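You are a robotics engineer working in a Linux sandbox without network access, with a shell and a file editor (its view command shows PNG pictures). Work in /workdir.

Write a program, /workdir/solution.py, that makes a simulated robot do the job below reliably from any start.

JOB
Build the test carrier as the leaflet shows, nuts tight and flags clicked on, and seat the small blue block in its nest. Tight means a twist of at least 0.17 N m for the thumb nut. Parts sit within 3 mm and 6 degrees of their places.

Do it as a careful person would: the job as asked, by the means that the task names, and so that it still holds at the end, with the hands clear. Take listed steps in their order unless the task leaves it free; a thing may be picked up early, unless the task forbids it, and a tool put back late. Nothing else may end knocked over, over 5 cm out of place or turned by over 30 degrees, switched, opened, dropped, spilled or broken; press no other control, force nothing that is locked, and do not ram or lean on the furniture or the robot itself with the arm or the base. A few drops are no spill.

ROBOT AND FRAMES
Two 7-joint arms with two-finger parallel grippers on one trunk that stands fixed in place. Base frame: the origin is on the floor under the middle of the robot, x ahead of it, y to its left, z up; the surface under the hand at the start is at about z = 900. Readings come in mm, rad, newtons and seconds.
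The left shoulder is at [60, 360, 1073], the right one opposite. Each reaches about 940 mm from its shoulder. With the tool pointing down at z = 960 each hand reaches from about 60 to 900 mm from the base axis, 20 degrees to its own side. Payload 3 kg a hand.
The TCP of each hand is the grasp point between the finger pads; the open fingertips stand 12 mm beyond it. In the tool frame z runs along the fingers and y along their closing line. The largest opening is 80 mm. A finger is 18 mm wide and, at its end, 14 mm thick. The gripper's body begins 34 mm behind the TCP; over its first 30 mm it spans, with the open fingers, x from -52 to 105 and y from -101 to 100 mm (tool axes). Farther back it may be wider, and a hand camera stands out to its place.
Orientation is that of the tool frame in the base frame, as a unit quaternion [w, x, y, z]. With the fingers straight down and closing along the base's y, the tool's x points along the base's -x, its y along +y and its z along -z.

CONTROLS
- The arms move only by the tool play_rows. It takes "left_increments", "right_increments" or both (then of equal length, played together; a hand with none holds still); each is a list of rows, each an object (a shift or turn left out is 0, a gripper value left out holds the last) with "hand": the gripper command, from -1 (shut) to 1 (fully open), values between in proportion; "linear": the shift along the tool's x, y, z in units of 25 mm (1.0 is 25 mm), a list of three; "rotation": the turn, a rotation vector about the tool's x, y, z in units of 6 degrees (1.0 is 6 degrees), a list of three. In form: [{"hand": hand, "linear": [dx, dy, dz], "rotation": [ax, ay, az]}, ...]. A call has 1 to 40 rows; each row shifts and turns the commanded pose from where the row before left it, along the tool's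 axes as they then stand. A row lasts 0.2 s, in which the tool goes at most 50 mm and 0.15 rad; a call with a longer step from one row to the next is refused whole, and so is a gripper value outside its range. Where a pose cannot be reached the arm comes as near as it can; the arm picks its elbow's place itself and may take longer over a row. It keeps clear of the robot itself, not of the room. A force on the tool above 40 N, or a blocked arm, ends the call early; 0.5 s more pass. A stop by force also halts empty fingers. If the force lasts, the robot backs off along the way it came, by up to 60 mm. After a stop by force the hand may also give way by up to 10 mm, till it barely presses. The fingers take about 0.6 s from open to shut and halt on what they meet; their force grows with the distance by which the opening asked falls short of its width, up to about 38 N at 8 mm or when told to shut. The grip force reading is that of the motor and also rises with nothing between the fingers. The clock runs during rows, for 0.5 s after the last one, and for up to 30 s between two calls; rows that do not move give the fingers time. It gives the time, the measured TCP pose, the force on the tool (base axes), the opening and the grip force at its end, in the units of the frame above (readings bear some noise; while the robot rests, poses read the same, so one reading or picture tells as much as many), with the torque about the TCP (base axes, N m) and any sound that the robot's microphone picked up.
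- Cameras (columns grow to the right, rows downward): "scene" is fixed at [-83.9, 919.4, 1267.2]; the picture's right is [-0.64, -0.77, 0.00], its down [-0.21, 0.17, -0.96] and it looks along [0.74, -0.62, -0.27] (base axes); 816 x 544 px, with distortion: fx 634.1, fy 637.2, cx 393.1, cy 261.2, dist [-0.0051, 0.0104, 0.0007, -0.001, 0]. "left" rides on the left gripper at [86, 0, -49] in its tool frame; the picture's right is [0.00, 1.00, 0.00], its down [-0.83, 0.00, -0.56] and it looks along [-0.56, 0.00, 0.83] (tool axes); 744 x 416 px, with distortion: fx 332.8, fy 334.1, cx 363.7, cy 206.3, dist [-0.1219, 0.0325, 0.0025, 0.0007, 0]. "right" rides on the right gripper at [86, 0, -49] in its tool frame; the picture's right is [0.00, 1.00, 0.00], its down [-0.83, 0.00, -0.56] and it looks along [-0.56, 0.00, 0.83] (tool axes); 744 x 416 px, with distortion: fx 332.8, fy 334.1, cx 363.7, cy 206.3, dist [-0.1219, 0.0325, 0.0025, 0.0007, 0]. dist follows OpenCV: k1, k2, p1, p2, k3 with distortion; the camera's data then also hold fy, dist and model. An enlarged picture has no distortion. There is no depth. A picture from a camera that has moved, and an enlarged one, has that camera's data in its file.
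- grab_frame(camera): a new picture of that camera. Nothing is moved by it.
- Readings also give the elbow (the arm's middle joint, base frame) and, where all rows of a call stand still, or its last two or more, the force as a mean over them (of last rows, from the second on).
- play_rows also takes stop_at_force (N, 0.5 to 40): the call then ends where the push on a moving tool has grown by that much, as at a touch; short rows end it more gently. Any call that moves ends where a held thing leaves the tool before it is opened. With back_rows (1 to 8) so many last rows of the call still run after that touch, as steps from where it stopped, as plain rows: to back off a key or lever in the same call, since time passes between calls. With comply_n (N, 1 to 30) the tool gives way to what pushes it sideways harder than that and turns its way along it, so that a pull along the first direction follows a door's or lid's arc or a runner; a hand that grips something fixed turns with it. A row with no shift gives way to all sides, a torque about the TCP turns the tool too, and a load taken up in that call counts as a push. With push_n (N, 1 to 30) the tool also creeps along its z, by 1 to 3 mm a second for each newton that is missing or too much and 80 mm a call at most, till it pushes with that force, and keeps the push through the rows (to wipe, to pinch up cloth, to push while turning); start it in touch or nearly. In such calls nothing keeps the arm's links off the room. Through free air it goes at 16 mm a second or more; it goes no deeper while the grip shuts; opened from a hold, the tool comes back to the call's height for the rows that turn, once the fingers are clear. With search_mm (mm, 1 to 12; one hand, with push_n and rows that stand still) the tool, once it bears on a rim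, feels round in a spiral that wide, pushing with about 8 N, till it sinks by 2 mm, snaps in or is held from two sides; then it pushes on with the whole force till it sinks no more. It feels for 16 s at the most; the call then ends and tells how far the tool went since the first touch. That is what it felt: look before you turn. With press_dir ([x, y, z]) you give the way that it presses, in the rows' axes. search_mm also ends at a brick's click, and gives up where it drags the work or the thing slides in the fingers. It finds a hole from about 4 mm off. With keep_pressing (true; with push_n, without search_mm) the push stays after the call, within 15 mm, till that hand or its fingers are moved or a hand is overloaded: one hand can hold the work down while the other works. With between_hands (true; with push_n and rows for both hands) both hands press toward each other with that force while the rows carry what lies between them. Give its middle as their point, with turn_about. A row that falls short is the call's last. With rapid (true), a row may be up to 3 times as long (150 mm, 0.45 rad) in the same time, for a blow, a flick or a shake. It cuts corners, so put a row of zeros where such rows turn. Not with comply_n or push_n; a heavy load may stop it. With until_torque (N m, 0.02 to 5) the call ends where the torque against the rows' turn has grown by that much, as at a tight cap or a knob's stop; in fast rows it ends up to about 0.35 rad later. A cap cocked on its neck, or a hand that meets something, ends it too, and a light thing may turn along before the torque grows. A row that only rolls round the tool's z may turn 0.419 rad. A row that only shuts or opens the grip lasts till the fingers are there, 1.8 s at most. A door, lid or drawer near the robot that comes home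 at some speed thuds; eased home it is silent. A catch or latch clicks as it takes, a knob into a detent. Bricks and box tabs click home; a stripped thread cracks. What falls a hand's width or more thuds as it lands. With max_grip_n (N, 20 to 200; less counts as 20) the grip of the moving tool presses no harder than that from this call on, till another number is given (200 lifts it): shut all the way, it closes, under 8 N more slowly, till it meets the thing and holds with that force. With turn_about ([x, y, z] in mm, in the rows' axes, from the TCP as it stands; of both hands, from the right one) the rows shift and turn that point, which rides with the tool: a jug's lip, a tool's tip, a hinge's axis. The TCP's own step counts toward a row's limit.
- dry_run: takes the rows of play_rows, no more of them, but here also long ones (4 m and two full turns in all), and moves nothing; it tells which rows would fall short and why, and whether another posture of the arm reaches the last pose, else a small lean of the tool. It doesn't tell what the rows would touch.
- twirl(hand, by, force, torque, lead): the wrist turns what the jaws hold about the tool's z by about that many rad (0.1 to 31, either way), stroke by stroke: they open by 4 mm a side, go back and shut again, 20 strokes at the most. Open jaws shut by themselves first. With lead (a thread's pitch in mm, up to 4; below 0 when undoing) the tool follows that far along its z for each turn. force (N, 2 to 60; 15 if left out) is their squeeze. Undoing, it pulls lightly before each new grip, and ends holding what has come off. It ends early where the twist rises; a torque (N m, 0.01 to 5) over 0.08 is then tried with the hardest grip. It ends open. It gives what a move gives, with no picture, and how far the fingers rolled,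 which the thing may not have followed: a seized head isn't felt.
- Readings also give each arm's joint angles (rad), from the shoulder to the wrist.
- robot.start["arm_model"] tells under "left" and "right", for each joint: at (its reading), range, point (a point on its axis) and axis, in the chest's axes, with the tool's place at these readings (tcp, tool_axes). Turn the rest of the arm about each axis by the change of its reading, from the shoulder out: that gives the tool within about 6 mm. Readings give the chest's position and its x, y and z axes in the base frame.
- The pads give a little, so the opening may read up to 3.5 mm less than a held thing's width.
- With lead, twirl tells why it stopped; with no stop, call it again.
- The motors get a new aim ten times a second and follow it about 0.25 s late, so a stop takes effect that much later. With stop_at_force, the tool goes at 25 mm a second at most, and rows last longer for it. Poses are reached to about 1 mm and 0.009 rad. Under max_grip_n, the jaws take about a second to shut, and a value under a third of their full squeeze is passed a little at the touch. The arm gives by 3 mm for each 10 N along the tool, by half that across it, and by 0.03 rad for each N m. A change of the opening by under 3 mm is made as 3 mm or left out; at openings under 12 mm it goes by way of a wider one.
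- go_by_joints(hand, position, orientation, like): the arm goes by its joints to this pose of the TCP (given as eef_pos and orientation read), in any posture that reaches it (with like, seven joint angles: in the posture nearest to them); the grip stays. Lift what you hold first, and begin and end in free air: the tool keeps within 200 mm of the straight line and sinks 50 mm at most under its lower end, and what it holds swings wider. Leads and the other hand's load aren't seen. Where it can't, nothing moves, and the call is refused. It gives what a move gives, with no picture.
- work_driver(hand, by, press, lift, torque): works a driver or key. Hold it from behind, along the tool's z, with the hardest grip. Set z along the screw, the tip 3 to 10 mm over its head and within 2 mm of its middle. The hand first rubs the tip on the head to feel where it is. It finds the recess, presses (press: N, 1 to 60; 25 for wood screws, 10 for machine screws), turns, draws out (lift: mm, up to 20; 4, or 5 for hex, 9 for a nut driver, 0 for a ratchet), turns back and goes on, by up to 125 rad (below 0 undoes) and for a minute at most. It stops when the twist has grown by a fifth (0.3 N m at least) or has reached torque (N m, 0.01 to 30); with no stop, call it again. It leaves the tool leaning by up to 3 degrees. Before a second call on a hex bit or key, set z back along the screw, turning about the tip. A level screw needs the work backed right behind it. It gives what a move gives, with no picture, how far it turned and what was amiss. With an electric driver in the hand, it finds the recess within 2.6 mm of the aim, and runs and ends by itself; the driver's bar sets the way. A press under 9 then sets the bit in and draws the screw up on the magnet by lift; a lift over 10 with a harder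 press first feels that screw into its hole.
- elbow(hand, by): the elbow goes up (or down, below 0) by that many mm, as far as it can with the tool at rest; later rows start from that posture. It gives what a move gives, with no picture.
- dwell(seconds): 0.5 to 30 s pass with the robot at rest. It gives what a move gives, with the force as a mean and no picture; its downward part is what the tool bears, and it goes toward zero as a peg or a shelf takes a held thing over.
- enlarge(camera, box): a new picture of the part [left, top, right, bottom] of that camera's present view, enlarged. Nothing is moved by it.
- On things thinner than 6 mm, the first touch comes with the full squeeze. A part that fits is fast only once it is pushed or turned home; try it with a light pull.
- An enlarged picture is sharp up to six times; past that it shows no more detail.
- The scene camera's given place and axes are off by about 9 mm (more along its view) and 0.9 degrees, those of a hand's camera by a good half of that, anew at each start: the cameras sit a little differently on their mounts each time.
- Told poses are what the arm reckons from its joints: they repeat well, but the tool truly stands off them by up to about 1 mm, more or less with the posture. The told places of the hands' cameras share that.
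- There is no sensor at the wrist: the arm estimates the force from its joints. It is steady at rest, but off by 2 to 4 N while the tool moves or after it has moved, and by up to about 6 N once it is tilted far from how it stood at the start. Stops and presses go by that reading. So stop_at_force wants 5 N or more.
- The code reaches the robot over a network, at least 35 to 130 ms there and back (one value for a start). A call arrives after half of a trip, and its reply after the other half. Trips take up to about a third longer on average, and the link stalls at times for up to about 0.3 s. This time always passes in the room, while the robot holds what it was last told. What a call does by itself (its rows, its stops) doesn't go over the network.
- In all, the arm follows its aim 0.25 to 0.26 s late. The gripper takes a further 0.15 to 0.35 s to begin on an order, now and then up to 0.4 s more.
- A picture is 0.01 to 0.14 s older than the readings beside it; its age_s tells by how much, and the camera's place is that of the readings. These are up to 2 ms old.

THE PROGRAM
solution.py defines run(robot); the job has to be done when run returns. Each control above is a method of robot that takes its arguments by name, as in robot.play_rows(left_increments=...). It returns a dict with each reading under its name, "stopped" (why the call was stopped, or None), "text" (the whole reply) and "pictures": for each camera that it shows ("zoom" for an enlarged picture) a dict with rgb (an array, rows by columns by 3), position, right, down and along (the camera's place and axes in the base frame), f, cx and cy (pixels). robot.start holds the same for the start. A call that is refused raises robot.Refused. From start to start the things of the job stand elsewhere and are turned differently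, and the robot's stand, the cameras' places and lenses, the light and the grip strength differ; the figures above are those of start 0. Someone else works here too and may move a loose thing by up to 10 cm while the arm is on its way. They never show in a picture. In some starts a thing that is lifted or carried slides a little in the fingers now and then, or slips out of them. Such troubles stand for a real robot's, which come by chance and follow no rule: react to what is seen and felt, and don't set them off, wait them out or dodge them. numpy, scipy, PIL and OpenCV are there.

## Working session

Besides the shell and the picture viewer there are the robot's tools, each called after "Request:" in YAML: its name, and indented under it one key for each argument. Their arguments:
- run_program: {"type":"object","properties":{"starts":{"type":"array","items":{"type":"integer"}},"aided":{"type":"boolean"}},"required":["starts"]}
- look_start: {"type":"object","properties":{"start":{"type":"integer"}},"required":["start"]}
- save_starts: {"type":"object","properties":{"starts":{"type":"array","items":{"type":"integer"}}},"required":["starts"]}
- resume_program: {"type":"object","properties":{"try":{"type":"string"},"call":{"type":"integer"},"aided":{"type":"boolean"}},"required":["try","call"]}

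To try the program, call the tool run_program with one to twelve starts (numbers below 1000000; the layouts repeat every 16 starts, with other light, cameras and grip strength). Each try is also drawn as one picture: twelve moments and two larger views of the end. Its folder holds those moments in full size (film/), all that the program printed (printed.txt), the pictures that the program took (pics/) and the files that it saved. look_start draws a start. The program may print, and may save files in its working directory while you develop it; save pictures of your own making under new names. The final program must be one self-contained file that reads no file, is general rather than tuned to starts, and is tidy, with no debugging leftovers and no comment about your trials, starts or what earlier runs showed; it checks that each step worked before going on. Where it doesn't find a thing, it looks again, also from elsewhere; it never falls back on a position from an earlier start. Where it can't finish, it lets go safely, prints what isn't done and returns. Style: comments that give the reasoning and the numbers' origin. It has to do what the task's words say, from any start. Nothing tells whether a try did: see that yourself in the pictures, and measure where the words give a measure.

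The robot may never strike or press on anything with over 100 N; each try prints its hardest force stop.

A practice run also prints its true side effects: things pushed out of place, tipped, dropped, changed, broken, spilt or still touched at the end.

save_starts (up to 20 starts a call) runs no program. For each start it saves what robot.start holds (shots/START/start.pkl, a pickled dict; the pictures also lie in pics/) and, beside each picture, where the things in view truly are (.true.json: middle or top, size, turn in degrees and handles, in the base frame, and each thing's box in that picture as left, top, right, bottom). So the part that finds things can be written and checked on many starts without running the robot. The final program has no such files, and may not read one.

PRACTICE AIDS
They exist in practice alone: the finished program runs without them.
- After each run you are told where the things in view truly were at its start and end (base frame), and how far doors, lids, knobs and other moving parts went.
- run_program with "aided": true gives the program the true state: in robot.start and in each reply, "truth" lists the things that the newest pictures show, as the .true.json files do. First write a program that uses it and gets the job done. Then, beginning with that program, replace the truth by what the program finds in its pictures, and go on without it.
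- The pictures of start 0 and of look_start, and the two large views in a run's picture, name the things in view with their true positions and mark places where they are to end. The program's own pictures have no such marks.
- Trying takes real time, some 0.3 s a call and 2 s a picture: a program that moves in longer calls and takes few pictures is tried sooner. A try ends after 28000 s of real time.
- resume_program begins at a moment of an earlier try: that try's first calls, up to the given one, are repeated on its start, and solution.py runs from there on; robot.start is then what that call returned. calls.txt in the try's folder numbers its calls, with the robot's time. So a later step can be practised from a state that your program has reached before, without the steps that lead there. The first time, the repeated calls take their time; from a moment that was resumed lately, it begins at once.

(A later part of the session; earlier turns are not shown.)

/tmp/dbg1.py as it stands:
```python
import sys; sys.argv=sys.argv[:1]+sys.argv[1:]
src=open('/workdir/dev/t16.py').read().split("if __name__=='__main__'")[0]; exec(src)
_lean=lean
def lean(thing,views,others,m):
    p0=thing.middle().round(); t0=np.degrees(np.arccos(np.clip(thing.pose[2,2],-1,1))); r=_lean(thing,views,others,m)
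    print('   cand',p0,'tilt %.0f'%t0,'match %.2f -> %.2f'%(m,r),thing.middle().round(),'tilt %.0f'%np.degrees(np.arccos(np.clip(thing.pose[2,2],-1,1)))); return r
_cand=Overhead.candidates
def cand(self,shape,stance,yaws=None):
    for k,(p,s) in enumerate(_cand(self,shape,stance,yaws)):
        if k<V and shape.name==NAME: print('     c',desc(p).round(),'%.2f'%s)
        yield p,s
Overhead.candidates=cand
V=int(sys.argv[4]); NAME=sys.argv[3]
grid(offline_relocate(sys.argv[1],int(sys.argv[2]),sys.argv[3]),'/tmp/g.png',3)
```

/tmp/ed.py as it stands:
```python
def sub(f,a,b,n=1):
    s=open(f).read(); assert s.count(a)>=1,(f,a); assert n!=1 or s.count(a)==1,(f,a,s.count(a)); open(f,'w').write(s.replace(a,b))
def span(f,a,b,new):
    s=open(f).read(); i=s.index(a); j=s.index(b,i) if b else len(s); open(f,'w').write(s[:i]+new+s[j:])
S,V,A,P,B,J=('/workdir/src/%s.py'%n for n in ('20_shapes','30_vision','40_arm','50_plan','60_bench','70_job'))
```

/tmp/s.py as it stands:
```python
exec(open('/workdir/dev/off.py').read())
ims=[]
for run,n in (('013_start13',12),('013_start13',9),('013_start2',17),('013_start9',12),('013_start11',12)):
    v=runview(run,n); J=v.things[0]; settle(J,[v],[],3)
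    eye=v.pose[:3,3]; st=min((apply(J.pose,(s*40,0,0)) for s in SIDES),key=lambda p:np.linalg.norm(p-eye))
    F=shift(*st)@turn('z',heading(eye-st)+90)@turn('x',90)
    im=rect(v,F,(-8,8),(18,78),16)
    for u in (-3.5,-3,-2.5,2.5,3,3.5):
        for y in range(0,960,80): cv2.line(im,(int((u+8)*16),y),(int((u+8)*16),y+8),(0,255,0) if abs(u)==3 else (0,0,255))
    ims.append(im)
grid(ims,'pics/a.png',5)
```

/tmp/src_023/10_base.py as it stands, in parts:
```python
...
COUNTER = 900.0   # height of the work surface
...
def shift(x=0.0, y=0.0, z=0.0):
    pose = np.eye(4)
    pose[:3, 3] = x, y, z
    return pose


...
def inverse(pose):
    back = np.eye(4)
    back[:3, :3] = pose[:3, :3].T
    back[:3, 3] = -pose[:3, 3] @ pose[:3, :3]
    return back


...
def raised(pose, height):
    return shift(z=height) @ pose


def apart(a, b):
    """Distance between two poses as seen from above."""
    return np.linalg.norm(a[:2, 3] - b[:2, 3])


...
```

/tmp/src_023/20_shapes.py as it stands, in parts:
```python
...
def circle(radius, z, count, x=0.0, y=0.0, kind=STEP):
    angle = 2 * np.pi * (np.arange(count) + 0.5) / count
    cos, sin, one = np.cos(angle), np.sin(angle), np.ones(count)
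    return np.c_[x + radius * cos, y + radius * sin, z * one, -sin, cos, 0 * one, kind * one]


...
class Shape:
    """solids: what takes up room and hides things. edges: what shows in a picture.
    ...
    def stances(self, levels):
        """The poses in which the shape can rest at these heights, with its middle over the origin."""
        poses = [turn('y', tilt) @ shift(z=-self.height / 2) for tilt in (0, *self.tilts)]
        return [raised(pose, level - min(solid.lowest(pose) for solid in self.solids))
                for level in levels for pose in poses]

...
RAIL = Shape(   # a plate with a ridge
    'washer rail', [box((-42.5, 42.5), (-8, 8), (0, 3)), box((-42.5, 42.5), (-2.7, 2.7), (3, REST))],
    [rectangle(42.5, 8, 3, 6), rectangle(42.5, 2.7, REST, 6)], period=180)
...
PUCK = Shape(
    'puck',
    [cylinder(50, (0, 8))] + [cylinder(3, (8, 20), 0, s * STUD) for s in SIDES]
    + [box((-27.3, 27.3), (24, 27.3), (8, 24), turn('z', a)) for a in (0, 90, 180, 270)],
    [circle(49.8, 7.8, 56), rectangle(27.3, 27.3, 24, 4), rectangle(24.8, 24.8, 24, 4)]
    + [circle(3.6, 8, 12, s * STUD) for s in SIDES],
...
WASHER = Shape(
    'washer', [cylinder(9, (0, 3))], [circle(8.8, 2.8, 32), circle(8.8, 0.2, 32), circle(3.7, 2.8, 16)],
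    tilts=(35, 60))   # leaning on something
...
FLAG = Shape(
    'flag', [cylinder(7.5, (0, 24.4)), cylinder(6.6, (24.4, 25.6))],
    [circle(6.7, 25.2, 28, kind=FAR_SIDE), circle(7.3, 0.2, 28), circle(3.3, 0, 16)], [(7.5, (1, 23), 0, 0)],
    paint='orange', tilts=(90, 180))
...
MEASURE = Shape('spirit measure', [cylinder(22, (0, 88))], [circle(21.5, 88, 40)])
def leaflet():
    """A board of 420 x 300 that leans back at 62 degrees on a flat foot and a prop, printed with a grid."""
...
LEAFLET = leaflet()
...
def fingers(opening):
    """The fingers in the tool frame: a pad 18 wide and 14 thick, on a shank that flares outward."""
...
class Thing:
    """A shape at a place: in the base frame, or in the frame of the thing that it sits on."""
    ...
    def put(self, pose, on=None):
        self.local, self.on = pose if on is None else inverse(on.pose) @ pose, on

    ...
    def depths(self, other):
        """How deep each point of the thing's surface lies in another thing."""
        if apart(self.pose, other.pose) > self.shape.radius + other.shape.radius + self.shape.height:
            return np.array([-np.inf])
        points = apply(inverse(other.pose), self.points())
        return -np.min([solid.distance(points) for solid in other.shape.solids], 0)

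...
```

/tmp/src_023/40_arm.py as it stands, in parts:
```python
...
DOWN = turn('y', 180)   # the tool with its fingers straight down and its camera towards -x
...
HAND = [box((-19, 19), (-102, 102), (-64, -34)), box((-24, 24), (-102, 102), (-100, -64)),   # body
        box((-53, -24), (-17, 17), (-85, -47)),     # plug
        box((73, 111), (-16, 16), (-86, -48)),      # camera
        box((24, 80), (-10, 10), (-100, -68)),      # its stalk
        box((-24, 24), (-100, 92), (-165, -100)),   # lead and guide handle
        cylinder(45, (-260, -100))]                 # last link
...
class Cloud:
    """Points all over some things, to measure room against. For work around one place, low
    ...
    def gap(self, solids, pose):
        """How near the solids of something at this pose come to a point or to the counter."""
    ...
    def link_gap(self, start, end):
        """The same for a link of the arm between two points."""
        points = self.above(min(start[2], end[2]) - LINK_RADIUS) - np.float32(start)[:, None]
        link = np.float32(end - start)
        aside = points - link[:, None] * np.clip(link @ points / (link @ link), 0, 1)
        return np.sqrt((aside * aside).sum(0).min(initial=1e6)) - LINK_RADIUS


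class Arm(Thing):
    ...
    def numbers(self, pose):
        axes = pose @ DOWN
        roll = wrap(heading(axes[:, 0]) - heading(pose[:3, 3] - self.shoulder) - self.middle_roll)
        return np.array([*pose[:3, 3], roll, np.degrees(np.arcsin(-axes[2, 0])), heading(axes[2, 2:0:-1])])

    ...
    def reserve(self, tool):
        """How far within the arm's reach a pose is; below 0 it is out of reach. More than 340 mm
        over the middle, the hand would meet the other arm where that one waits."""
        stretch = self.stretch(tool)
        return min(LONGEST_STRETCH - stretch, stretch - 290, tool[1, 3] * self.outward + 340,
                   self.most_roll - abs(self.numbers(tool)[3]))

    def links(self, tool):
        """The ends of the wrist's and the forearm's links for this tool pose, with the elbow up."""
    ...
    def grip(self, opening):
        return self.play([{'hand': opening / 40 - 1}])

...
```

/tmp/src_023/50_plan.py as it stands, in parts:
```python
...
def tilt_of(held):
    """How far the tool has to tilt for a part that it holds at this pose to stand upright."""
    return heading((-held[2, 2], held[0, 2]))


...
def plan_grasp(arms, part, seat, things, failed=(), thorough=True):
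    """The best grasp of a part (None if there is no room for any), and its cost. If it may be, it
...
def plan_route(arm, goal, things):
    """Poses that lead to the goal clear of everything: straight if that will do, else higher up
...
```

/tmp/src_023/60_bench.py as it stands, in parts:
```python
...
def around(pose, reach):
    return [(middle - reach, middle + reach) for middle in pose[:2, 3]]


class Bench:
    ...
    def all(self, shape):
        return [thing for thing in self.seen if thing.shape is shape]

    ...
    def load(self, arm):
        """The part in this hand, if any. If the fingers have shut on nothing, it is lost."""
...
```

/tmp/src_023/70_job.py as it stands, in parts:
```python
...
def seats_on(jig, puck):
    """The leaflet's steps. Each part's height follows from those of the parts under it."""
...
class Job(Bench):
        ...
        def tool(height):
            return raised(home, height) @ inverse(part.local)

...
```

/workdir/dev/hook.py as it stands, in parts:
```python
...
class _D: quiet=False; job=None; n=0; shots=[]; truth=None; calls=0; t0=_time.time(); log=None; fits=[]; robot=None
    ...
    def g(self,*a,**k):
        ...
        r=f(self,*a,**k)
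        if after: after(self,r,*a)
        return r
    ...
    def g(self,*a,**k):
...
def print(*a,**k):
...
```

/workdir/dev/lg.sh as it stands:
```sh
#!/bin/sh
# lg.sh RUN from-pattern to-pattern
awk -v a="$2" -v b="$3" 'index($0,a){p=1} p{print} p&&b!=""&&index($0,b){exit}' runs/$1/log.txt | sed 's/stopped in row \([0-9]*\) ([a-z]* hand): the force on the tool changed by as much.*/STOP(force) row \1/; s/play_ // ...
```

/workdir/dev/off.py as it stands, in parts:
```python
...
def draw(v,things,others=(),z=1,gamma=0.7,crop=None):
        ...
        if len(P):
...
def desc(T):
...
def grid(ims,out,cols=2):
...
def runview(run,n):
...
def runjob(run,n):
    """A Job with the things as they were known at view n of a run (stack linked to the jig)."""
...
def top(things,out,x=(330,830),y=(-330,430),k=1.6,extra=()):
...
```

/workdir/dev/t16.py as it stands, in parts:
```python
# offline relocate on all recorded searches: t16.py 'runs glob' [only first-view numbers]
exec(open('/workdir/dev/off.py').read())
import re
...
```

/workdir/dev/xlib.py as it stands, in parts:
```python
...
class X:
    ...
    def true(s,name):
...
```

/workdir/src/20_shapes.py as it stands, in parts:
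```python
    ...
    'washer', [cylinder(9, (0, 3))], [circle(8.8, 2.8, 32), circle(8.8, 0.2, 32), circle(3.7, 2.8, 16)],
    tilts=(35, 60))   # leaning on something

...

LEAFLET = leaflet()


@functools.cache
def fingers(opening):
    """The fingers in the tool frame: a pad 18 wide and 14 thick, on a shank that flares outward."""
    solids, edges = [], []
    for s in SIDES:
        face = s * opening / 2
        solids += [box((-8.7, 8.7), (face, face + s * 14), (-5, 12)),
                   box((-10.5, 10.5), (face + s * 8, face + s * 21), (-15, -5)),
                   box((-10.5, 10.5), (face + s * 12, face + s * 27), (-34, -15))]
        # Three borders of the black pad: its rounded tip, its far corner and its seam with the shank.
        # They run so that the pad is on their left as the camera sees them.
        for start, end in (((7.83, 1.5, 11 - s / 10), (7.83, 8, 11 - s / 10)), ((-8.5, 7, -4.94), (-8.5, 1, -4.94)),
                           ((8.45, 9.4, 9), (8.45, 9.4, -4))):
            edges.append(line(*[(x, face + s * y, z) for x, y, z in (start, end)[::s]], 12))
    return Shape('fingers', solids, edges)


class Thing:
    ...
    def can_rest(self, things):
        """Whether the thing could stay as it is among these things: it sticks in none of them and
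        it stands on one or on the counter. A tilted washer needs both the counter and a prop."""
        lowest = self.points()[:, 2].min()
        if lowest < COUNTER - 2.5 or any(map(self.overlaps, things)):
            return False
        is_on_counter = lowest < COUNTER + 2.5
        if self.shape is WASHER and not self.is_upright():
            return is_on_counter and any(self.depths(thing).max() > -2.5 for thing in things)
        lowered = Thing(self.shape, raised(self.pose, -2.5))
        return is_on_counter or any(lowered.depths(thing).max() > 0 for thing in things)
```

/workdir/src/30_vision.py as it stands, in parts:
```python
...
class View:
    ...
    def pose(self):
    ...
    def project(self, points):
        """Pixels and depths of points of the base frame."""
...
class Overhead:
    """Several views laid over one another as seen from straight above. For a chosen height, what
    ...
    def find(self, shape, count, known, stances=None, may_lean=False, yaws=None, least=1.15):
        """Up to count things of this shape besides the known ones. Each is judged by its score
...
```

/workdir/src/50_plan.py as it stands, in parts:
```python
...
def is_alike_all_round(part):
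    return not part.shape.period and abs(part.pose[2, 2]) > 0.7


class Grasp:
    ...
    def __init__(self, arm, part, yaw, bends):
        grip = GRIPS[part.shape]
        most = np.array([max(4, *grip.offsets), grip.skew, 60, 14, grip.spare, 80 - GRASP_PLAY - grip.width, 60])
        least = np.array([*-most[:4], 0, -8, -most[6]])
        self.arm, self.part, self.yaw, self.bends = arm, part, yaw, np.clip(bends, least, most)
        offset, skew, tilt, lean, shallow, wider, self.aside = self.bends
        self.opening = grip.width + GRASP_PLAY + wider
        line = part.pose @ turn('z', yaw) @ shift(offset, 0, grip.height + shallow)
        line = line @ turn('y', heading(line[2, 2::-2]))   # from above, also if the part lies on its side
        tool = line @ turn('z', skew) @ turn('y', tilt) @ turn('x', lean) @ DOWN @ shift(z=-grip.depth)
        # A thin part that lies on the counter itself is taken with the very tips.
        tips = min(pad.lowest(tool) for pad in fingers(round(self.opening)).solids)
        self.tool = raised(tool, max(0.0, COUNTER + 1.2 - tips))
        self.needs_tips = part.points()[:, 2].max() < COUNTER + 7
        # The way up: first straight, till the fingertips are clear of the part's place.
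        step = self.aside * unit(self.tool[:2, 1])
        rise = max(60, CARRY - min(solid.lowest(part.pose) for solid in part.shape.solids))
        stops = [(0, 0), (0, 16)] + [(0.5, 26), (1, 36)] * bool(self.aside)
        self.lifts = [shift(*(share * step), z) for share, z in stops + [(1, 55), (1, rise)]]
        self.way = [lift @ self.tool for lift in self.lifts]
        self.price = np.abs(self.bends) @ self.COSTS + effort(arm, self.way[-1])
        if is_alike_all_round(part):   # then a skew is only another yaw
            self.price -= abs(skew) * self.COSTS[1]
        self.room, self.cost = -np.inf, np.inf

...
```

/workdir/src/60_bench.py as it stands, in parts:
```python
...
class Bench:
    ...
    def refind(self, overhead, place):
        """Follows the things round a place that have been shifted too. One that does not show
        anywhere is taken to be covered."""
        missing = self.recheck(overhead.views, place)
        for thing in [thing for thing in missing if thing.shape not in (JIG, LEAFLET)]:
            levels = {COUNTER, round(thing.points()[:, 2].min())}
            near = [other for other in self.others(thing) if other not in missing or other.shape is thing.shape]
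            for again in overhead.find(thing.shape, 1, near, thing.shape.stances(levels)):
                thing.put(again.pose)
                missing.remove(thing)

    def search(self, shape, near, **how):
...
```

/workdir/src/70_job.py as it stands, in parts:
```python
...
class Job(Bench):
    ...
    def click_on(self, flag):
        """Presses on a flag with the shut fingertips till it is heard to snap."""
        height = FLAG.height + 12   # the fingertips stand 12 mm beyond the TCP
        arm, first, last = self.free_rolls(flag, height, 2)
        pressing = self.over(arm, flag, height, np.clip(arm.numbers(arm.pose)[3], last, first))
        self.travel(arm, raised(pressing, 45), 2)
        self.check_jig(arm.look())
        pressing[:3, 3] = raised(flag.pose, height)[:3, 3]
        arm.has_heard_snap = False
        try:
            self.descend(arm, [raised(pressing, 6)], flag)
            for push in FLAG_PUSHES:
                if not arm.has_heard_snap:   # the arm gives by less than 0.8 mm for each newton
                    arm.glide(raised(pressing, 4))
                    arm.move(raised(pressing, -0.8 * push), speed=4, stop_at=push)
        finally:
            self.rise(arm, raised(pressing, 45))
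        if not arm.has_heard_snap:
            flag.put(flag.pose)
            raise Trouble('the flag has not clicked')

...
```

```bash
cd /workdir; export OMP_NUM_THREADS=1 OPENBLAS_NUM_THREADS=1; python - <<'E'
exec(open('/tmp/ed.py').read())
sub(S,"tilts=(35, 60))   # leaning on something","tilts=(45,))   # leaning on its rail")
sub(S,"A tilted washer needs both the counter and a prop.","A washer can only stay tilted against its rail.")
sub(S,"return is_on_counter and any(self.depths(thing).max() > -2.5 for thing in things)","return is_on_counter and any(self.depths(thing).max() > -2.5 for thing in things if thing.shape is RAIL)")
E
python /tmp/dbg1.py 022_start34 12 washer 0; python /tmp/dbg1.py 022_start56 20 washer 0;python /tmp/dbg1.py 022_start57 12 washer 0;python /tmp/dbg1.py 022_start57 15 washer 0; python /tmp/dbg1.py 022_start57 18 washer 0
```

```text
   cand [474. 139. 902.] tilt 0 match 0.88 -> 0.88 [474. 139. 902.] tilt 0
   cand [412.  63. 902.] tilt 0 match 0.71 -> 0.82 [412.  63. 902.] tilt 16
   cand [632. 112. 914.] tilt 0 match 0.51 -> 0.51 [632. 112. 914.] tilt 0
   cand [417.  66. 907.] tilt 45 match 0.37 -> 0.37 [417.  66. 907.] tilt 45
   cand [446. -53. 926.] tilt 0 match 0.35 -> 0.35 [446. -53. 926.] tilt 0
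   cand [425. 125. 907.] tilt 45 match 0.39 -> 0.55 [424. 125. 907.] tilt 75
022_start34 12 washer at [474. 139. 902.] tilt 0 err [-0.5 -0.5  0.5] | true ([474.0, 139.0, 901.0], 180, 76) 4s []
   cand [529. 218. 902.] tilt 0 match 0.66 -> 0.66 [529. 218. 902.] tilt 0
   cand [537.  67. 926.] tilt 0 match 0.43 -> 0.43 [537.  67. 926.] tilt 0
   cand [508. 264. 907.] tilt 45 match 0.36 -> 0.58 [508. 265. 909.] tilt 63
   cand [610. 137. 926.] tilt 0 match 0.59 -> 0.59 [610. 137. 926.] tilt 0
   cand [516. 291. 907.] tilt 45 match 0.50 -> 0.50 [516. 291. 907.] tilt 45
   cand [653.  21. 914.] tilt 0 match 0.61 -> 0.61 [653.  21. 914.] tilt 0
022_start56 20 washer NOTHING | true ([-1220.0, 326.0, 9.0], 90, 1736) 3s []
   cand [382.  62. 907.] tilt 45 match 0.56 -> 0.68 [382.  62. 907.] tilt 60
   cand [175. 228. 902.] tilt 0 match 0.64 -> 0.64 [175. 228. 902.] tilt 0
   cand [365. 111. 907.] tilt 45 match 0.37 -> 0.37 [365. 111. 907.] tilt 45
   cand [380.  62. 904.] tilt 0 match 0.59 -> 0.59 [380.  62. 904.] tilt 0
   cand [560. 149. 914.] tilt 0 match 0.55 -> 0.55 [560. 149. 914.] tilt 0
   cand [591. -26. 926.] tilt 0 match 0.43 -> 0.43 [591. -26. 926.] tilt 0
022_start57 12 washer at [382.  62. 907.] tilt 60 err [-0.  -0.4 -1.2] | true ([382.0, 62.0, 908.0], 59, 6) 3s []
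   cand [382.  62. 907.] tilt 45 match 0.61 -> 0.61 [382.  62. 907.] tilt 45
   cand [379.  62. 902.] tilt 0 match 0.64 -> 0.64 [379.  62. 902.] tilt 0
   cand [592. -26. 926.] tilt 0 match 0.46 -> 0.46 [592. -26. 926.] tilt 0
   cand [380. 102. 907.] tilt 45 match 0.50 -> 0.68 [381. 100. 908.] tilt 68
   cand [384.  62. 910.] tilt 0 match 0.56 -> 0.68 [382.  62. 906.] tilt 18
   cand [378. 131. 907.] tilt 45 match 0.49 -> 0.81 [380. 131. 906.] tilt 65
022_start57 15 washer at [380. 131. 906.] tilt 65 err [-1.6 69.2 -1.6] | true ([382.0, 62.0, 908.0], 59, 152) 4s [('bracket rest', array([311., 130., 900.,  90.]))]
   cand [383.  62. 907.] tilt 45 match 0.51 -> 0.71 [382.  62. 906.] tilt 59
   cand [176. 228. 902.] tilt 0 match 0.62 -> 0.62 [176. 228. 902.] tilt 0
   cand [ 577. -164.  914.] tilt 0 match 0.46 -> 0.46 [ 577. -164.  914.] tilt 0
   cand [365. 113. 907.] tilt 45 match 0.36 -> 0.55 [365. 114. 905.] tilt 35
   cand [374. 137. 907.] tilt 45 match 0.51 -> 0.51 [374. 137. 907.] tilt 45
   cand [380.  62. 904.] tilt 0 match 0.53 -> 0.53 [380.  62. 904.] tilt 0
022_start57 18 washer at [382.  62. 906.] tilt 59 err [-0.1 -0.1 -1.8] | true ([382.0, 62.0, 908.0], 59, 2) 3s []
```

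```bash
cd /workdir; export OMP_NUM_THREADS=1 OPENBLAS_NUM_THREADS=1; python - <<'E'
exec(open('/tmp/ed.py').read())
sub(B,'''                thing.put(again.pose)
                missing.remove(thing)
''','''                if apart(again.pose, thing.pose) < 110:
                    thing.put(again.pose)
                    missing.remove(thing)
''')
E
cat > /tmp/dbg4.py <<'E'
exec(open('/workdir/dev/off.py').read())
job,v=runjob('022_start57',12); vs=[runview('022_start57',k) for k in (12,13,14)]
ov=Overhead(vs,*around(shift(382,62),100),[]); w,=ov.find(WASHER,1,job.things,WASHER.stances([900]),True)
print(desc(w.pose)); job.seen.append(w); seat=seats_on(job.jig,job.all(PUCK)[0])[4]
t0=time.time(); g,c=plan_grasp(job.arms,w,seat,job.things); print(time.time()-t0,c,g and (g.arm.side,g.yaw,g.bends,g.room,desc(g.tool@DOWN),g.needs_tips,tilt_of(inverse(g.tool)@w.pose)))
E
python /tmp/dbg4.py
```

```text
[380.66  61.78 906.36  -0.1   45.     0.  ]
8.283442497253418 29.597028912387962 ('left', 150, array([ 0.  , -2.53,  0.  ,  0.  ,  0.  ,  0.  ,  0.  ]), np.float64(0.6000000000001364), array([382.39,  63.41, 923.33, 155.32,   0.9 ,  20.69]), np.False_, np.float64(40.86566779418173))
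```

```bash
cd /workdir; export OMP_NUM_THREADS=1 OPENBLAS_NUM_THREADS=1; python - <<'E'
exec(open('/tmp/ed.py').read())
sub(P,"self.tool = raised(tool, max(0.0, COUNTER + 1.2 - tips))","self.tool = raised(tool, np.clip(COUNTER + 1.2 - tips, 0, max(0.0, FINGERTIP - grip.depth - shallow)))")
sub(P,"abs(part.pose[2, 2]) > 0.7\n","abs(part.pose[2, 2]) > 0.9\n")
sub(S,"@functools.cache\ndef fingers(","FINGERTIP = 12.0   # beyond the TCP\n\n\n@functools.cache\ndef fingers(")
sub(S,"(face, face + s * 14), (-5, 12))","(face, face + s * 14), (-5, FINGERTIP))")
sub(J,"height = FLAG.height + 12   # the fingertips stand 12 mm beyond the TCP","height = FLAG.height + FINGERTIP")
sub(S,"LEAFLET = leaflet()\n\n\nFINGERTIP","LEAFLET = leaflet()\nFINGERTIP")
E
python /tmp/dbg4.py; grep -n "joint\|stopped\|RAISED\|no clear" runs/022_start5[679]/log.txt | cut -c1-260 | head -40
```

```text
[380.66  61.78 906.36  -0.1   45.     0.  ]
5.634037971496582 25.099447237654218 ('left', 180, array([-4.  ,  0.  , -2.43, -3.53,  1.34,  0.  ,  0.  ]), np.float64(0.6000000000001364), array([385.71,  61.46, 915.41, 179.9 ,  -2.43,  -3.53]), np.False_, np.float64(42.62147799403727))
runs/022_start56/log.txt:107:  #56 t129 l play_ n8 stop5 [ 540.9  -59.9  946.  -102.9    2.6    0. ] F [2.7, 2.1, 0.1] w 44.4 (3s) stopped in row 6 (left hand): the force on the tool changed by as much as was asked; the commanded pose now lies on the row's lin
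runs/022_start56/log.txt:315:!!! Setback: the left hand has no clear way to [ 340.  520. 1250.].
runs/022_start56/log.txt:318:!!! Setback: the left hand has no clear way to [ 340.  520. 1250.].
runs/022_start56/log.txt:321:!!! Setback: the left hand has no clear way to [ 340.  520. 1250.].
runs/022_start56/log.txt:324:!!! Setback: the left hand has no clear way to [ 340.  520. 1250.].
runs/022_start56/log.txt:326:!!! stand clear: the left hand has no clear way to [ 340.  520. 1250.]
runs/022_start56/log.txt:338:    raise Trouble(f'the {arm.side} hand has no clear way to {goal[:3, 3].round()}')
runs/022_start56/log.txt:339:<run_path>.Trouble: the left hand has no clear way to [ 340.  520. 1250.]
runs/022_start57/log.txt:233:  #140 t338 l play_ n8 stop5 [ 468.8 -109.1  926.8 -129.5    1.7   -0.2] F [-0.7, -1.5, 0.0] w 54.6 (2s) stopped in row 6 (left hand): the force on the tool changed by as much as was asked; the commanded pose now lies on the row's 
runs/022_start57/log.txt:249:  #151 l play_rows RAISED a part has slipped out of the left hand [ 393.6 -192.8  996.9 -136.     0.1    0.4] w 0.0 stopped in row 8 (left hand): the held thing left the tool; the commanded pose is now the measured one
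runs/022_start57/log.txt:485:  #345 t905 l play_ n24 hand80 [ 485.3 -106.2 1110.8  120.2   19.9   -0.3] F [-1.2, 0.1, -2.0] w 80.0 (5s) left hand out of reach, approached as far as the arm can: row 19 (row 19: joint 1 at its end (1 is at the shoulder); short b
runs/022_start57/log.txt:486:!!! Setback: the left hand stopped 137 mm short (None).
runs/022_start57/log.txt:489:  #346 t906 l play_ n6 hand80 [ 483.6 -107.4 1112.3  120.3   19.9   -0.3] F [-1.2, 0.4, -1.8] w 80.0 (1s) left hand out of reach, approached as far as the arm can: row 1 (row 1: joint 1 at its end (1 is at the shoulder); short by 3
runs/022_start57/log.txt:490:!!! Setback: the left hand stopped 135 mm short (None).
runs/022_start57/log.txt:493:  #347 t907 l play_ n6 hand80 [ 482.7 -108.3 1112.   119.9   19.9   -0.9] F [-0.3, -0.3, -1.0] w 80.0 (1s) left hand out of reach, approached as far as the arm can: row 1 (row 1: joint 1 at its end (1 is at the shoulder); short by 
runs/022_start57/log.txt:494:!!! Setback: the left hand stopped 133 mm short (None).
runs/022_start57/log.txt:542:  #376 t987 r play_ n7 stop5 [ 558.9  148.   915.6 -106.8   -1.8    3.4] F [0.8, 0.9, 0.2] w 42.8 (2s) stopped in row 6 (right hand): the force on the tool changed by as much as was asked; the commanded pose now lies on the row's l
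runs/022_start57/log.txt:552:  #383 t1008 r play_ n8 stop5 [ 749.3 -256.2  915.1  -80.7   -1.7    0.8] F [1.2, 0.6, 2.6] w 27.3 (3s) stopped in row 8 (right hand): the force on the tool changed by as much as was asked; the commanded pose now lies on the row's 
runs/022_start57/log.txt:678:  #452 t1147 r play_ n8 stop5 [ 660.5 -121.   942.4  112.5   25.2   -0.5] F [2.7, 1.7, 1.3] w 45.0 (3s) stopped in row 8 (right hand): the force on the tool changed by as much as was asked; the commanded pose now lies on the row's 
runs/022_start57/log.txt:739:  #491 t1243 r play_ n8 stop5 [600.3 -29.5 926.6 -61.5  -0.2  -0. ] F [-0.5, 0.0, -1.8] w 13.9 (3s) stopped in row 8 (right hand): the force on the tool changed by as much as was asked; the commanded pose now lies on the row's line
runs/022_start57/log.txt:793:  #524 t1316 r play_ n8 stop5 [ 449.9 -360.4  919.8   20.    -1.1    0.1] F [0.2, 1.6, -1.9] w 16.7 (2s) stopped in row 7 (right hand): the force on the tool changed by as much as was asked; the commanded pose now lies on the row's
runs/022_start59/log.txt:353:  #227 t441 l twirl n0 [531.5 216.6 983.9 -39.5  -0.1  -0.1] F [0.1, -0.6, 0.7] w 37.8 (47s) fingers rolled: 2.391 | strokes: 3 | stopped: the twist at the wrist rose to the torque asked for
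runs/022_start59/log.txt:437:  #294 t587 r twirl n0 [530.3 136.4 984.5 -40.7   0.2  -0.1] F [1.7, -1.3, -3.8] w 37.8 (39s) fingers rolled: 2.339 | strokes: 3 | stopped: the twist at the wrist rose to the torque asked for
runs/022_start59/log.txt:480:  #320 t627 r play_ n28 stop22 [491.  177.6 992.5  83.4   0.1  -0.1] F [1.0, -2.5, -2.7] w 1.8 (10s) heard: snap | stopped in row 20 (right hand): the force on the tool changed by as much as was asked; the commanded pose now lies o
runs/022_start59/log.txt:523:  #346 t667 r play_ n28 stop22 [571.5 176.5 992.5  87.7   0.3  -0. ] F [1.1, -0.4, 0.0] w 1.4 (11s) heard: snap | stopped in row 22 (right hand): the force on the tool changed by as much as was asked; the commanded pose now lies on
runs/022_start59/log.txt:591:  #380 t718 r play_ n5 stop10 [ 531.1  177.3 1009.6   -3.9    1.7    0.2] F [1.8, 0.8, -3.8] w 44.8 (4s) stopped in row 4 (right hand): the force on the tool changed by as much as was asked; the commanded pose now lies on the row's
runs/022_start59/log.txt:705:  #472 t952 l play_ n16 hand80 [ 763.6   59.6 1110.4  -92.8   20.3    0.1] F [0.6, 0.1, -0.1] w 79.6 (4s) left hand out of reach, approached as far as the arm can: row 12 (row 12: joint 1 at its end (1 is at the shoulder); short by
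runs/022_start59/log.txt:706:!!! Setback: the left hand stopped 56 mm short (None).
runs/022_start59/log.txt:727:  #489 t984 l play_ n13 hand80 [ 515.2    3.  1110.3   20.6   20.    -0.1] F [1.0, -1.1, 0.2] w 79.6 (2s) left hand out of reach, approached as far as the arm can: row 5 (row 5: joint 1 at its end (1 is at the shoulder); short by 2
runs/022_start59/log.txt:739:  #499 t1018 l play_ n7 [ 747.6   19.6 1110.3 -108.    19.8    0. ] F [0.2, -0.6, -0.6] w 79.6 (1s) left hand out of reach, approached as far as the arm can: row 5 (row 5: joint 1 at its end (1 is at the shoulder); short by 23.0 mm
runs/022_start59/log.txt:740:!!! Setback: the left hand stopped 23 mm short (None).
runs/022_start59/log.txt:773:  #526 t1086 l play_ n7 [ 747.8   17.9 1111.6 -107.8   19.9    0.4] F [-0.1, -0.5, -0.9] w 79.6 (1s) left hand out of reach, approached as far as the arm can: row 5 (row 5: joint 1 at its end (1 is at the shoulder); short by 22.0 m
runs/022_start59/log.txt:774:!!! Setback: the left hand stopped 22 mm short (None).
runs/022_start59/log.txt:807:  #553 t1151 l play_ n7 [ 747.3   19.3 1111.1 -108.1   19.7    0.2] F [0.8, 0.8, 0.0] w 79.6 (1s) left hand out of reach, approached as far as the arm can: row 5 (row 5: joint 1 at its end (1 is at the shoulder); short by 23.0 mm a
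runs/022_start59/log.txt:808:!!! Setback: the left hand stopped 23 mm short (None).
```

```bash
cd /workdir; ls runs/022_start57 | grep -v "view\|^o0\|^o1" ; sed -n 340,348p runs/022_start57/calls.txt | cut -c1-300; sed -n 485p runs/022_start57/log.txt; python - <<'E'
import pickle,numpy as np
s=pickle.load(open('shots/9/start.pkl','rb'))
for h in ('left','right'):
    m=s['arm_model'][h]
    print(h)
    for k in m: print('  ',k,np.round(m[k],3).tolist())
E
W=150 dev/lg.sh 022_start56 "#195 " "stand clear" | head -50
```

```text
calls.txt
film
film.png
log.txt
pics
printed.txt
solution.py
340 886.8 s play_rows
341 886.9 s enlarge
342 895.7 s play_rows
343 898.3 s play_rows
344 898.4 s enlarge
345 905.2 s play_rows
346 906.1 s play_rows
347 906.9 s play_rows
348 911.4 s play_rows
  #345 t905 l play_ n24 hand80 [ 485.3 -106.2 1110.8  120.2   19.9   -0.3] F [-1.2, 0.1, -2.0] w 80.0 (5s) left hand out of reach, approached as far as the arm can: row 19 (row 19: joint 1 at its end (1 is at the shoulder); short by 26.0 mm and 0.035 rad)
left
   at [0.119, -0.224, 0.11, 2.031, 0.025, 1.334, 0.22]
   range [[-2.862, 2.862], [-1.728, 1.728], [-2.862, 2.862], [0.105, 3.037], [-2.862, 2.862], [-0.576, 3.124], [-3.648, 2.077]]
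   point [[60.0, 360.0, 0.0], [60.0, 360.0, 0.0], [-9.7, 368.3, 308.1], [68.6, 349.9, 326.3], [451.4, 262.3, 316.3], [451.4, 262.3, 316.3], [537.2, 243.1, 209.2]]
   axis [[0.0, 0.0, -1.0], [0.118, 0.993, 0.0], [0.22, -0.026, -0.975], [0.224, 0.974, 0.024], [-0.949, 0.212, 0.235], [0.218, 0.976, 0.0], [0.0, -0.0, 1.0]]
 #195 look 78 right
 #196 t449 r n11 hand80 [516.6 5.2 1110.4 -128.9 20. -0.1] F [0.0, -0.5, 0.1] w 79.9 (2s) 
 #197 look 79 right
 #198 t454 r n22 hand80 [519.1 -5.9 1109.5 7.5 20. 0.1] F [0.4, 0.8, -0.4] w 79.9 (3s) 
 #199 look 80 right
 recheck v78 puck 1.3; block 0.3; flag 0.1; spacer 1.8;
 #200 t457 r n9 hand80 [518.5 267.8 1110.2 -9.1 -19.8 -0. ] F [1.6, -0.7, -0.8] w 79.9 (2s) 
 #201 look 81 right
 #202 t462 r n25 hand80 [342.4 -520.9 1246.5 -15.1 0.1 0.3] F [-0.3, 0.0, 0.2] w 79.9 (5s) 
 #203 t465 l n8 hand80 [518.2 485. 1110.2 15. 19.8 0.3] F [2.2, 0.3, 0.3] w 79.9 (2s) 
 #204 look 82 left
 #205 t467 l n11 hand80 [522. 484.2 1110. -45.1 20.3 -0.4] F [3.9, -0.8, 0.9] w 79.9 (2s) 
 #206 look 83 left
 recheck v81 leaflet 1.6; spacer 1.2;
 #207 t471 l n14 hand80 [764.1 251.5 1111. -51. 19.9 0.4] F [3.1, 1.2, -1.2] w 79.9 (3s) 
 #208 look 84 left
 #209 t474 l n11 hand80 [763.4 248.1 1110.6 -111.2 20. 0.3] F [6.3, 0.2, -2.4] w 79.9 (2s) 
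 #210 look 85 left
 #211 t483 l n40 hand80 [600.4 299.1 1111. 129.5 19.7 0.2] F [2.6, 0.2, -0.3] w 79.9 (7s) 
 #212 t485 l n7 [756.6 247.1 1110.6 129.4 20. 0.4] F [3.0, -1.0, 0.5] w 79.9 (2s) 
 #213 look 86 left
 recheck v84 jig 2.2; cup 0.3; cup 0.7; bracket 1.1; bracket rest MISSING; thumb nut 0.1; thumb nut 0.3;
 #214 t494 l n40 hand80 [599.5 149.4 1109.3 -108.9 20.4 -0.2] F [3.4, -0.6, -2.3] w 79.9 (8s) 
 #215 t497 l n10 [762.6 -4.4 1108.9 -122.4 20.4 -0.1] F [3.2, 1.5, -2.4] w 79.9 (2s) 
 #216 look 87 left
 #217 t503 l n26 hand80 [702.1 63. 1110.5 24.3 0.3 0. ] F [3.1, 0.0, -2.3] w 79.9 (5s) 
 #218 look 88 left
 #219 t506 l n11 hand80 [677.8 -20. 1110.3 91.9 0.2 -0.1] F [3.0, 1.7, -2.2] w 79.9 (3s) 
 #220 look 89 left
 recheck v87 puck 1.2; thumb nut 0.9;
 #221 t516 l n29 hand80 [796.2 486.6 1240.9 -129.8 20. 0.1] F [3.9, 1.4, -2.2] w 79.9 (7s) 
 #222 look 90 left
 #223 t526 l n26 hand80 [718.8 483.5 1109.6 34.3 9.9 0.1] F [1.9, -0.1, 0.0] w 79.9 (9s) 
 #224 look 91 left
!!! Setback: the left hand has no clear way to [340. 520. 1250.].
> relocate washer [737 real, 76 cpu]
> search [737 real, 76 cpu]
!!! Setback: the left hand has no clear way to [340. 520. 1250.].
> relocate washer [738 real, 77 cpu]
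> search [738 real, 77 cpu]
!!! Setback: the left hand has no clear way to [340. 520. 1250.].
> relocate washer [739 real, 78 cpu]
> search [739 real, 78 cpu]
!!! Setback: the left hand has no clear way to [340. 520. 1250.].
!!! GAVE UP the washer could not be put in its place
!!! stand clear: the left hand has no clear way to [340. 520. 1250.]Traceback (most recent call last):
  File "<stdin>", line 6, in <module>
    return _wrapfunc(a, 'round', decimals=decimals, out=out)
    return _wrapit(obj, method, *args, **kwds)
    result = getattr(arr, method)(*args, **kwds)
numpy._core._exceptions._UFuncOutputCastingError: Cannot cast ufunc 'multiply' output from dtype('float64') to dtype('bool') with casting rule 'same_kind'
```

```bash
cd /workdir; export OMP_NUM_THREADS=1 OPENBLAS_NUM_THREADS=1; cat > /tmp/dbg5.py <<'E'
exec(open('/workdir/dev/off.py').read())
job,v=runjob('022_start56',91); arm=job.arms[0]; print(arm.side,arm.numbers(arm.pose),desc(job.all(LEAFLET)[0].pose))
cloud=Cloud(job.things)
def parts(t): return np.round([arm.reserve(t),cloud.gap(HAND,t)-4,3*(cloud.gap(fingers(80).solids,t)-1),*[cloud.link_gap(*e)-6 for e in arm.links(t)]])
for z in range(0,160,20): print(z,parts(raised(arm.pose,z)))
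t0=time.time(); print(plan_route(arm,arm.waiting,job.things),time.time()-t0)
print(parts(arm.waiting))
top(job.things,'/tmp/g.png',x=(330,1000),y=(-100,800),k=1.0,extra=[Thing(Shape('h',HAND,[np.zeros((0,7))],step=8),arm.pose)])
E
python /tmp/dbg5.py
```

```text
left [ 718.8   483.5  1109.6    34.28    9.87    0.11] [615.65 641.99 900.   -84.75   0.    -0.  ]
0 [ 46.  16.  63. 939. 939. 939.]
20 [ 38.  17.  63. 939. 939. 939.]
40 [ 30.  18.  63. 939. 939. 939.]
60 [ 21.  18.  63. 939. 939. 939.]
80 [ 12.  18.  63. 939. 939. 939.]
100 [  2.  18.  63. 939. 939. 939.]
120 [ -8.  18.  63. 939. 939. 939.]
140 [-19.  18.  63. 939. 939. 939.]
None 0.45229315757751465
[135.  18.  63. 939. 939. 939.]
```

View /tmp/g.png

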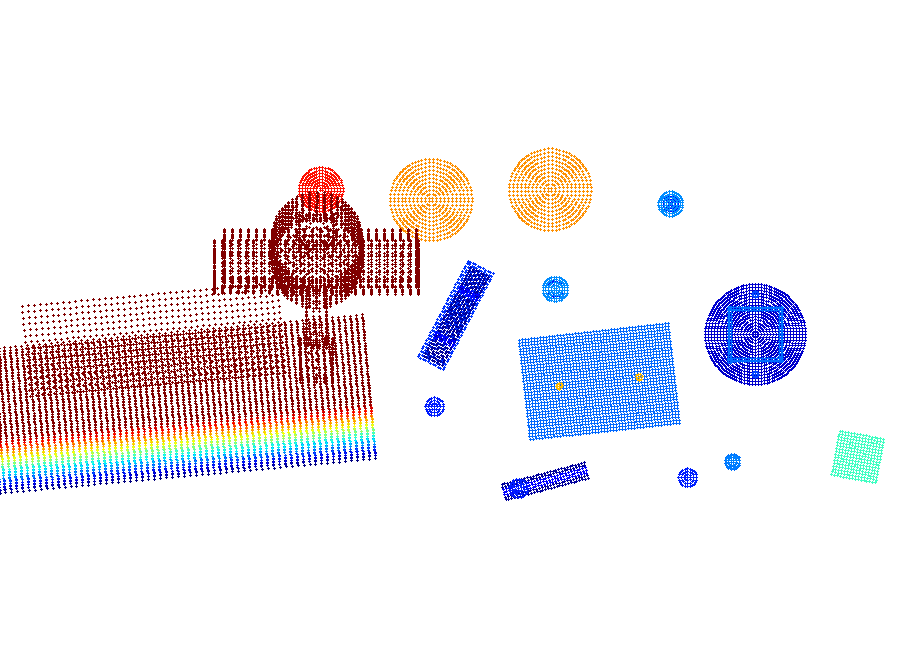

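```bash
cd /workdir; python - <<'E'
import json,glob,collections,numpy as np
D=collections.defaultdict(list)
for n in range(16):
    T={}
    for f in glob.glob(f'shots/{n}/pics/000_*.true.json'):
        for t in json.load(open(f))['things']: T[(t['name'],tuple(t.get('centre',t.get('top',[]))))]=t
    for t in T.values():
        if 'centre' in t: D[t['name']].append(t['centre']+t['size']+list(t.get('foot_top_z',[0,0])))
        else: print(n,t)
for k,a in D.items():
    a=np.array(a); print(k,len(a),'min',a.min(0).round().tolist(),'max',a.max(0).round().tolist())
E
```

```text
belt jig 16 min [474.0, 10.0, 935.0, 150.0, 100.0, 71.0, 900.0, 971.0] max [684.0, 220.0, 935.0, 150.0, 100.0, 71.0, 900.0, 971.0]
belt bracket 16 min [416.0, 139.0, 915.0, 108.0, 28.0, 5.0, 913.0, 918.0] max [684.0, 375.0, 915.0, 108.0, 28.0, 5.0, 913.0, 918.0]
carrier puck 16 min [450.0, -190.0, 912.0, 101.0, 101.0, 24.0, 900.0, 924.0] max [797.0, 63.0, 912.0, 101.0, 101.0, 24.0, 900.0, 924.0]
spacer 32 min [399.0, -235.0, 908.0, 18.0, 17.0, 16.0, 900.0, 916.0] max [867.0, 365.0, 908.0, 18.0, 17.0, 16.0, 900.0, 916.0]
washer 32 min [366.0, -34.0, 914.0, 18.0, 17.0, 3.0, 913.0, 916.0] max [562.0, 280.0, 914.0, 18.0, 17.0, 3.0, 913.0, 916.0]
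small block 16 min [485.0, -216.0, 922.0, 45.0, 45.0, 45.0, 900.0, 945.0] max [942.0, 186.0, 922.0, 45.0, 45.0, 45.0, 900.0, 945.0]
thumb nut 32 min [394.0, -325.0, 913.0, 25.0, 24.0, 27.0, 900.0, 927.0] max [820.0, 245.0, 913.0, 25.0, 24.0, 27.0, 900.0, 927.0]
sensor flag 32 min [408.0, -309.0, 913.0, 15.0, 15.0, 26.0, 900.0, 926.0] max [774.0, 176.0, 913.0, 15.0, 15.0, 26.0, 900.0, 926.0]
parts rest 26 min [412.0, 49.0, 906.0, 16.0, 20.0, 13.0, 900.0, 913.0] max [684.0, 375.0, 906.0, 100.0, 85.0, 13.0, 900.0, 913.0]
plastic cup 19 min [650.0, 100.0, 938.0, 82.0, 80.0, 75.0, 900.0, 975.0] max [810.0, 370.0, 938.0, 82.0, 80.0, 75.0, 900.0, 975.0]
carrier leaflet 13 min [467.0, 427.0, 1033.0, 420.0, 193.0, 265.0, 900.0, 1165.0] max [629.0, 643.0, 1033.0, 420.0, 193.0, 265.0, 900.0, 1165.0]
spirit measure 6 min [660.0, 280.0, 944.0, 44.0, 42.0, 88.0, 900.0, 988.0] max [810.0, 430.0, 944.0, 44.0, 42.0, 88.0, 900.0, 988.0]
```

View /workdir/start0/pics/000_scene.png

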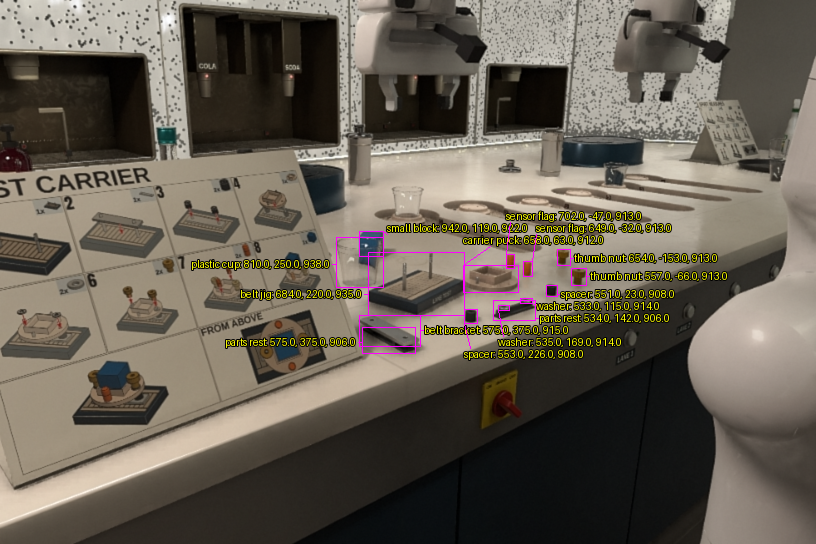

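```bash
cd /workdir; export OMP_NUM_THREADS=1 OPENBLAS_NUM_THREADS=1; cat > /tmp/dbg6.py <<'E'
exec(open('/workdir/dev/off.py').read())
ims=[]
for n in (3,90,91,85):
    v=runview('022_start56',n); im=draw(v,[],z=1)
    for x in range(600,1300,100):
        for y in range(-200,1000,100):
            u,d=v.project(np.array([[x,y,900.]]))
            if d[0]>50 and abs(u).max()<2000: cv2.circle(im,tuple(int(q) for q in u[0]),2,(0,255,0),-1); cv2.putText(im,'%d,%d'%(x/100,y/100),tuple(int(q) for q in u[0]),0,0.35,(0,0,255))
    ims.append(im)
grid(ims,'/tmp/g.png',2)
E
python /tmp/dbg6.py
```

```text
(no output)
```

View /tmp/g.png

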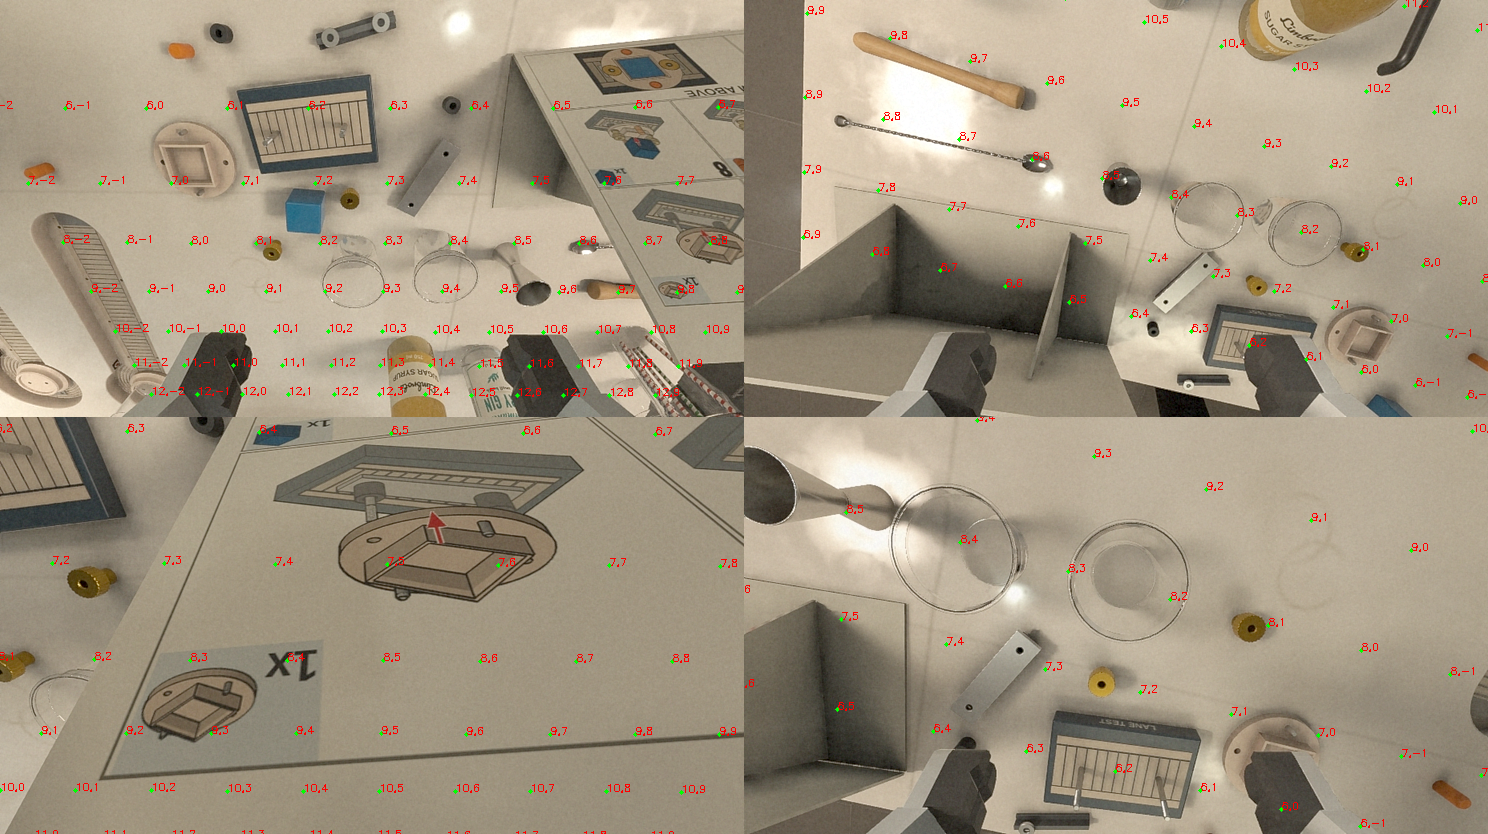

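```bash
cd /workdir; export OMP_NUM_THREADS=1 OPENBLAS_NUM_THREADS=1; cat > /tmp/dbg6.py <<'E'
exec(open('/workdir/dev/off.py').read())
ims=[]
for run,n in (('022_start56',89),('022_start56',88),('022_start63',2),('022_start63',6)):
    v=runview(run,n); im=draw(v,[],z=1); print([(t.shape.name,t.pose[:2,3].round()) for t in runview(run,12).things if t.shape in (LEAFLET,MEASURE)])
    for x in range(600,1300,100):
        for y in range(-600,1000,100):
            u,d=v.project(np.array([[x,y,900.]]))
            if d[0]>50 and abs(u).max()<2000: cv2.circle(im,tuple(int(q) for q in u[0]),2,(0,255,0),-1); cv2.putText(im,'%d,%d'%(x/100,y/100),tuple(int(q) for q in u[0]),0,0.35,(0,0,255))
    ims.append(im)
grid(ims,'/tmp/g.png',2)
E
python /tmp/dbg6.py
```

```text
[('leaflet', array([615., 642.])), ('spirit measure', array([809., 480.]))]
[('leaflet', array([615., 642.])), ('spirit measure', array([809., 480.]))]
[('leaflet', array([625., 427.])), ('spirit measure', array([812., 280.]))]
[('leaflet', array([625., 427.])), ('spirit measure', array([812., 280.]))]
```

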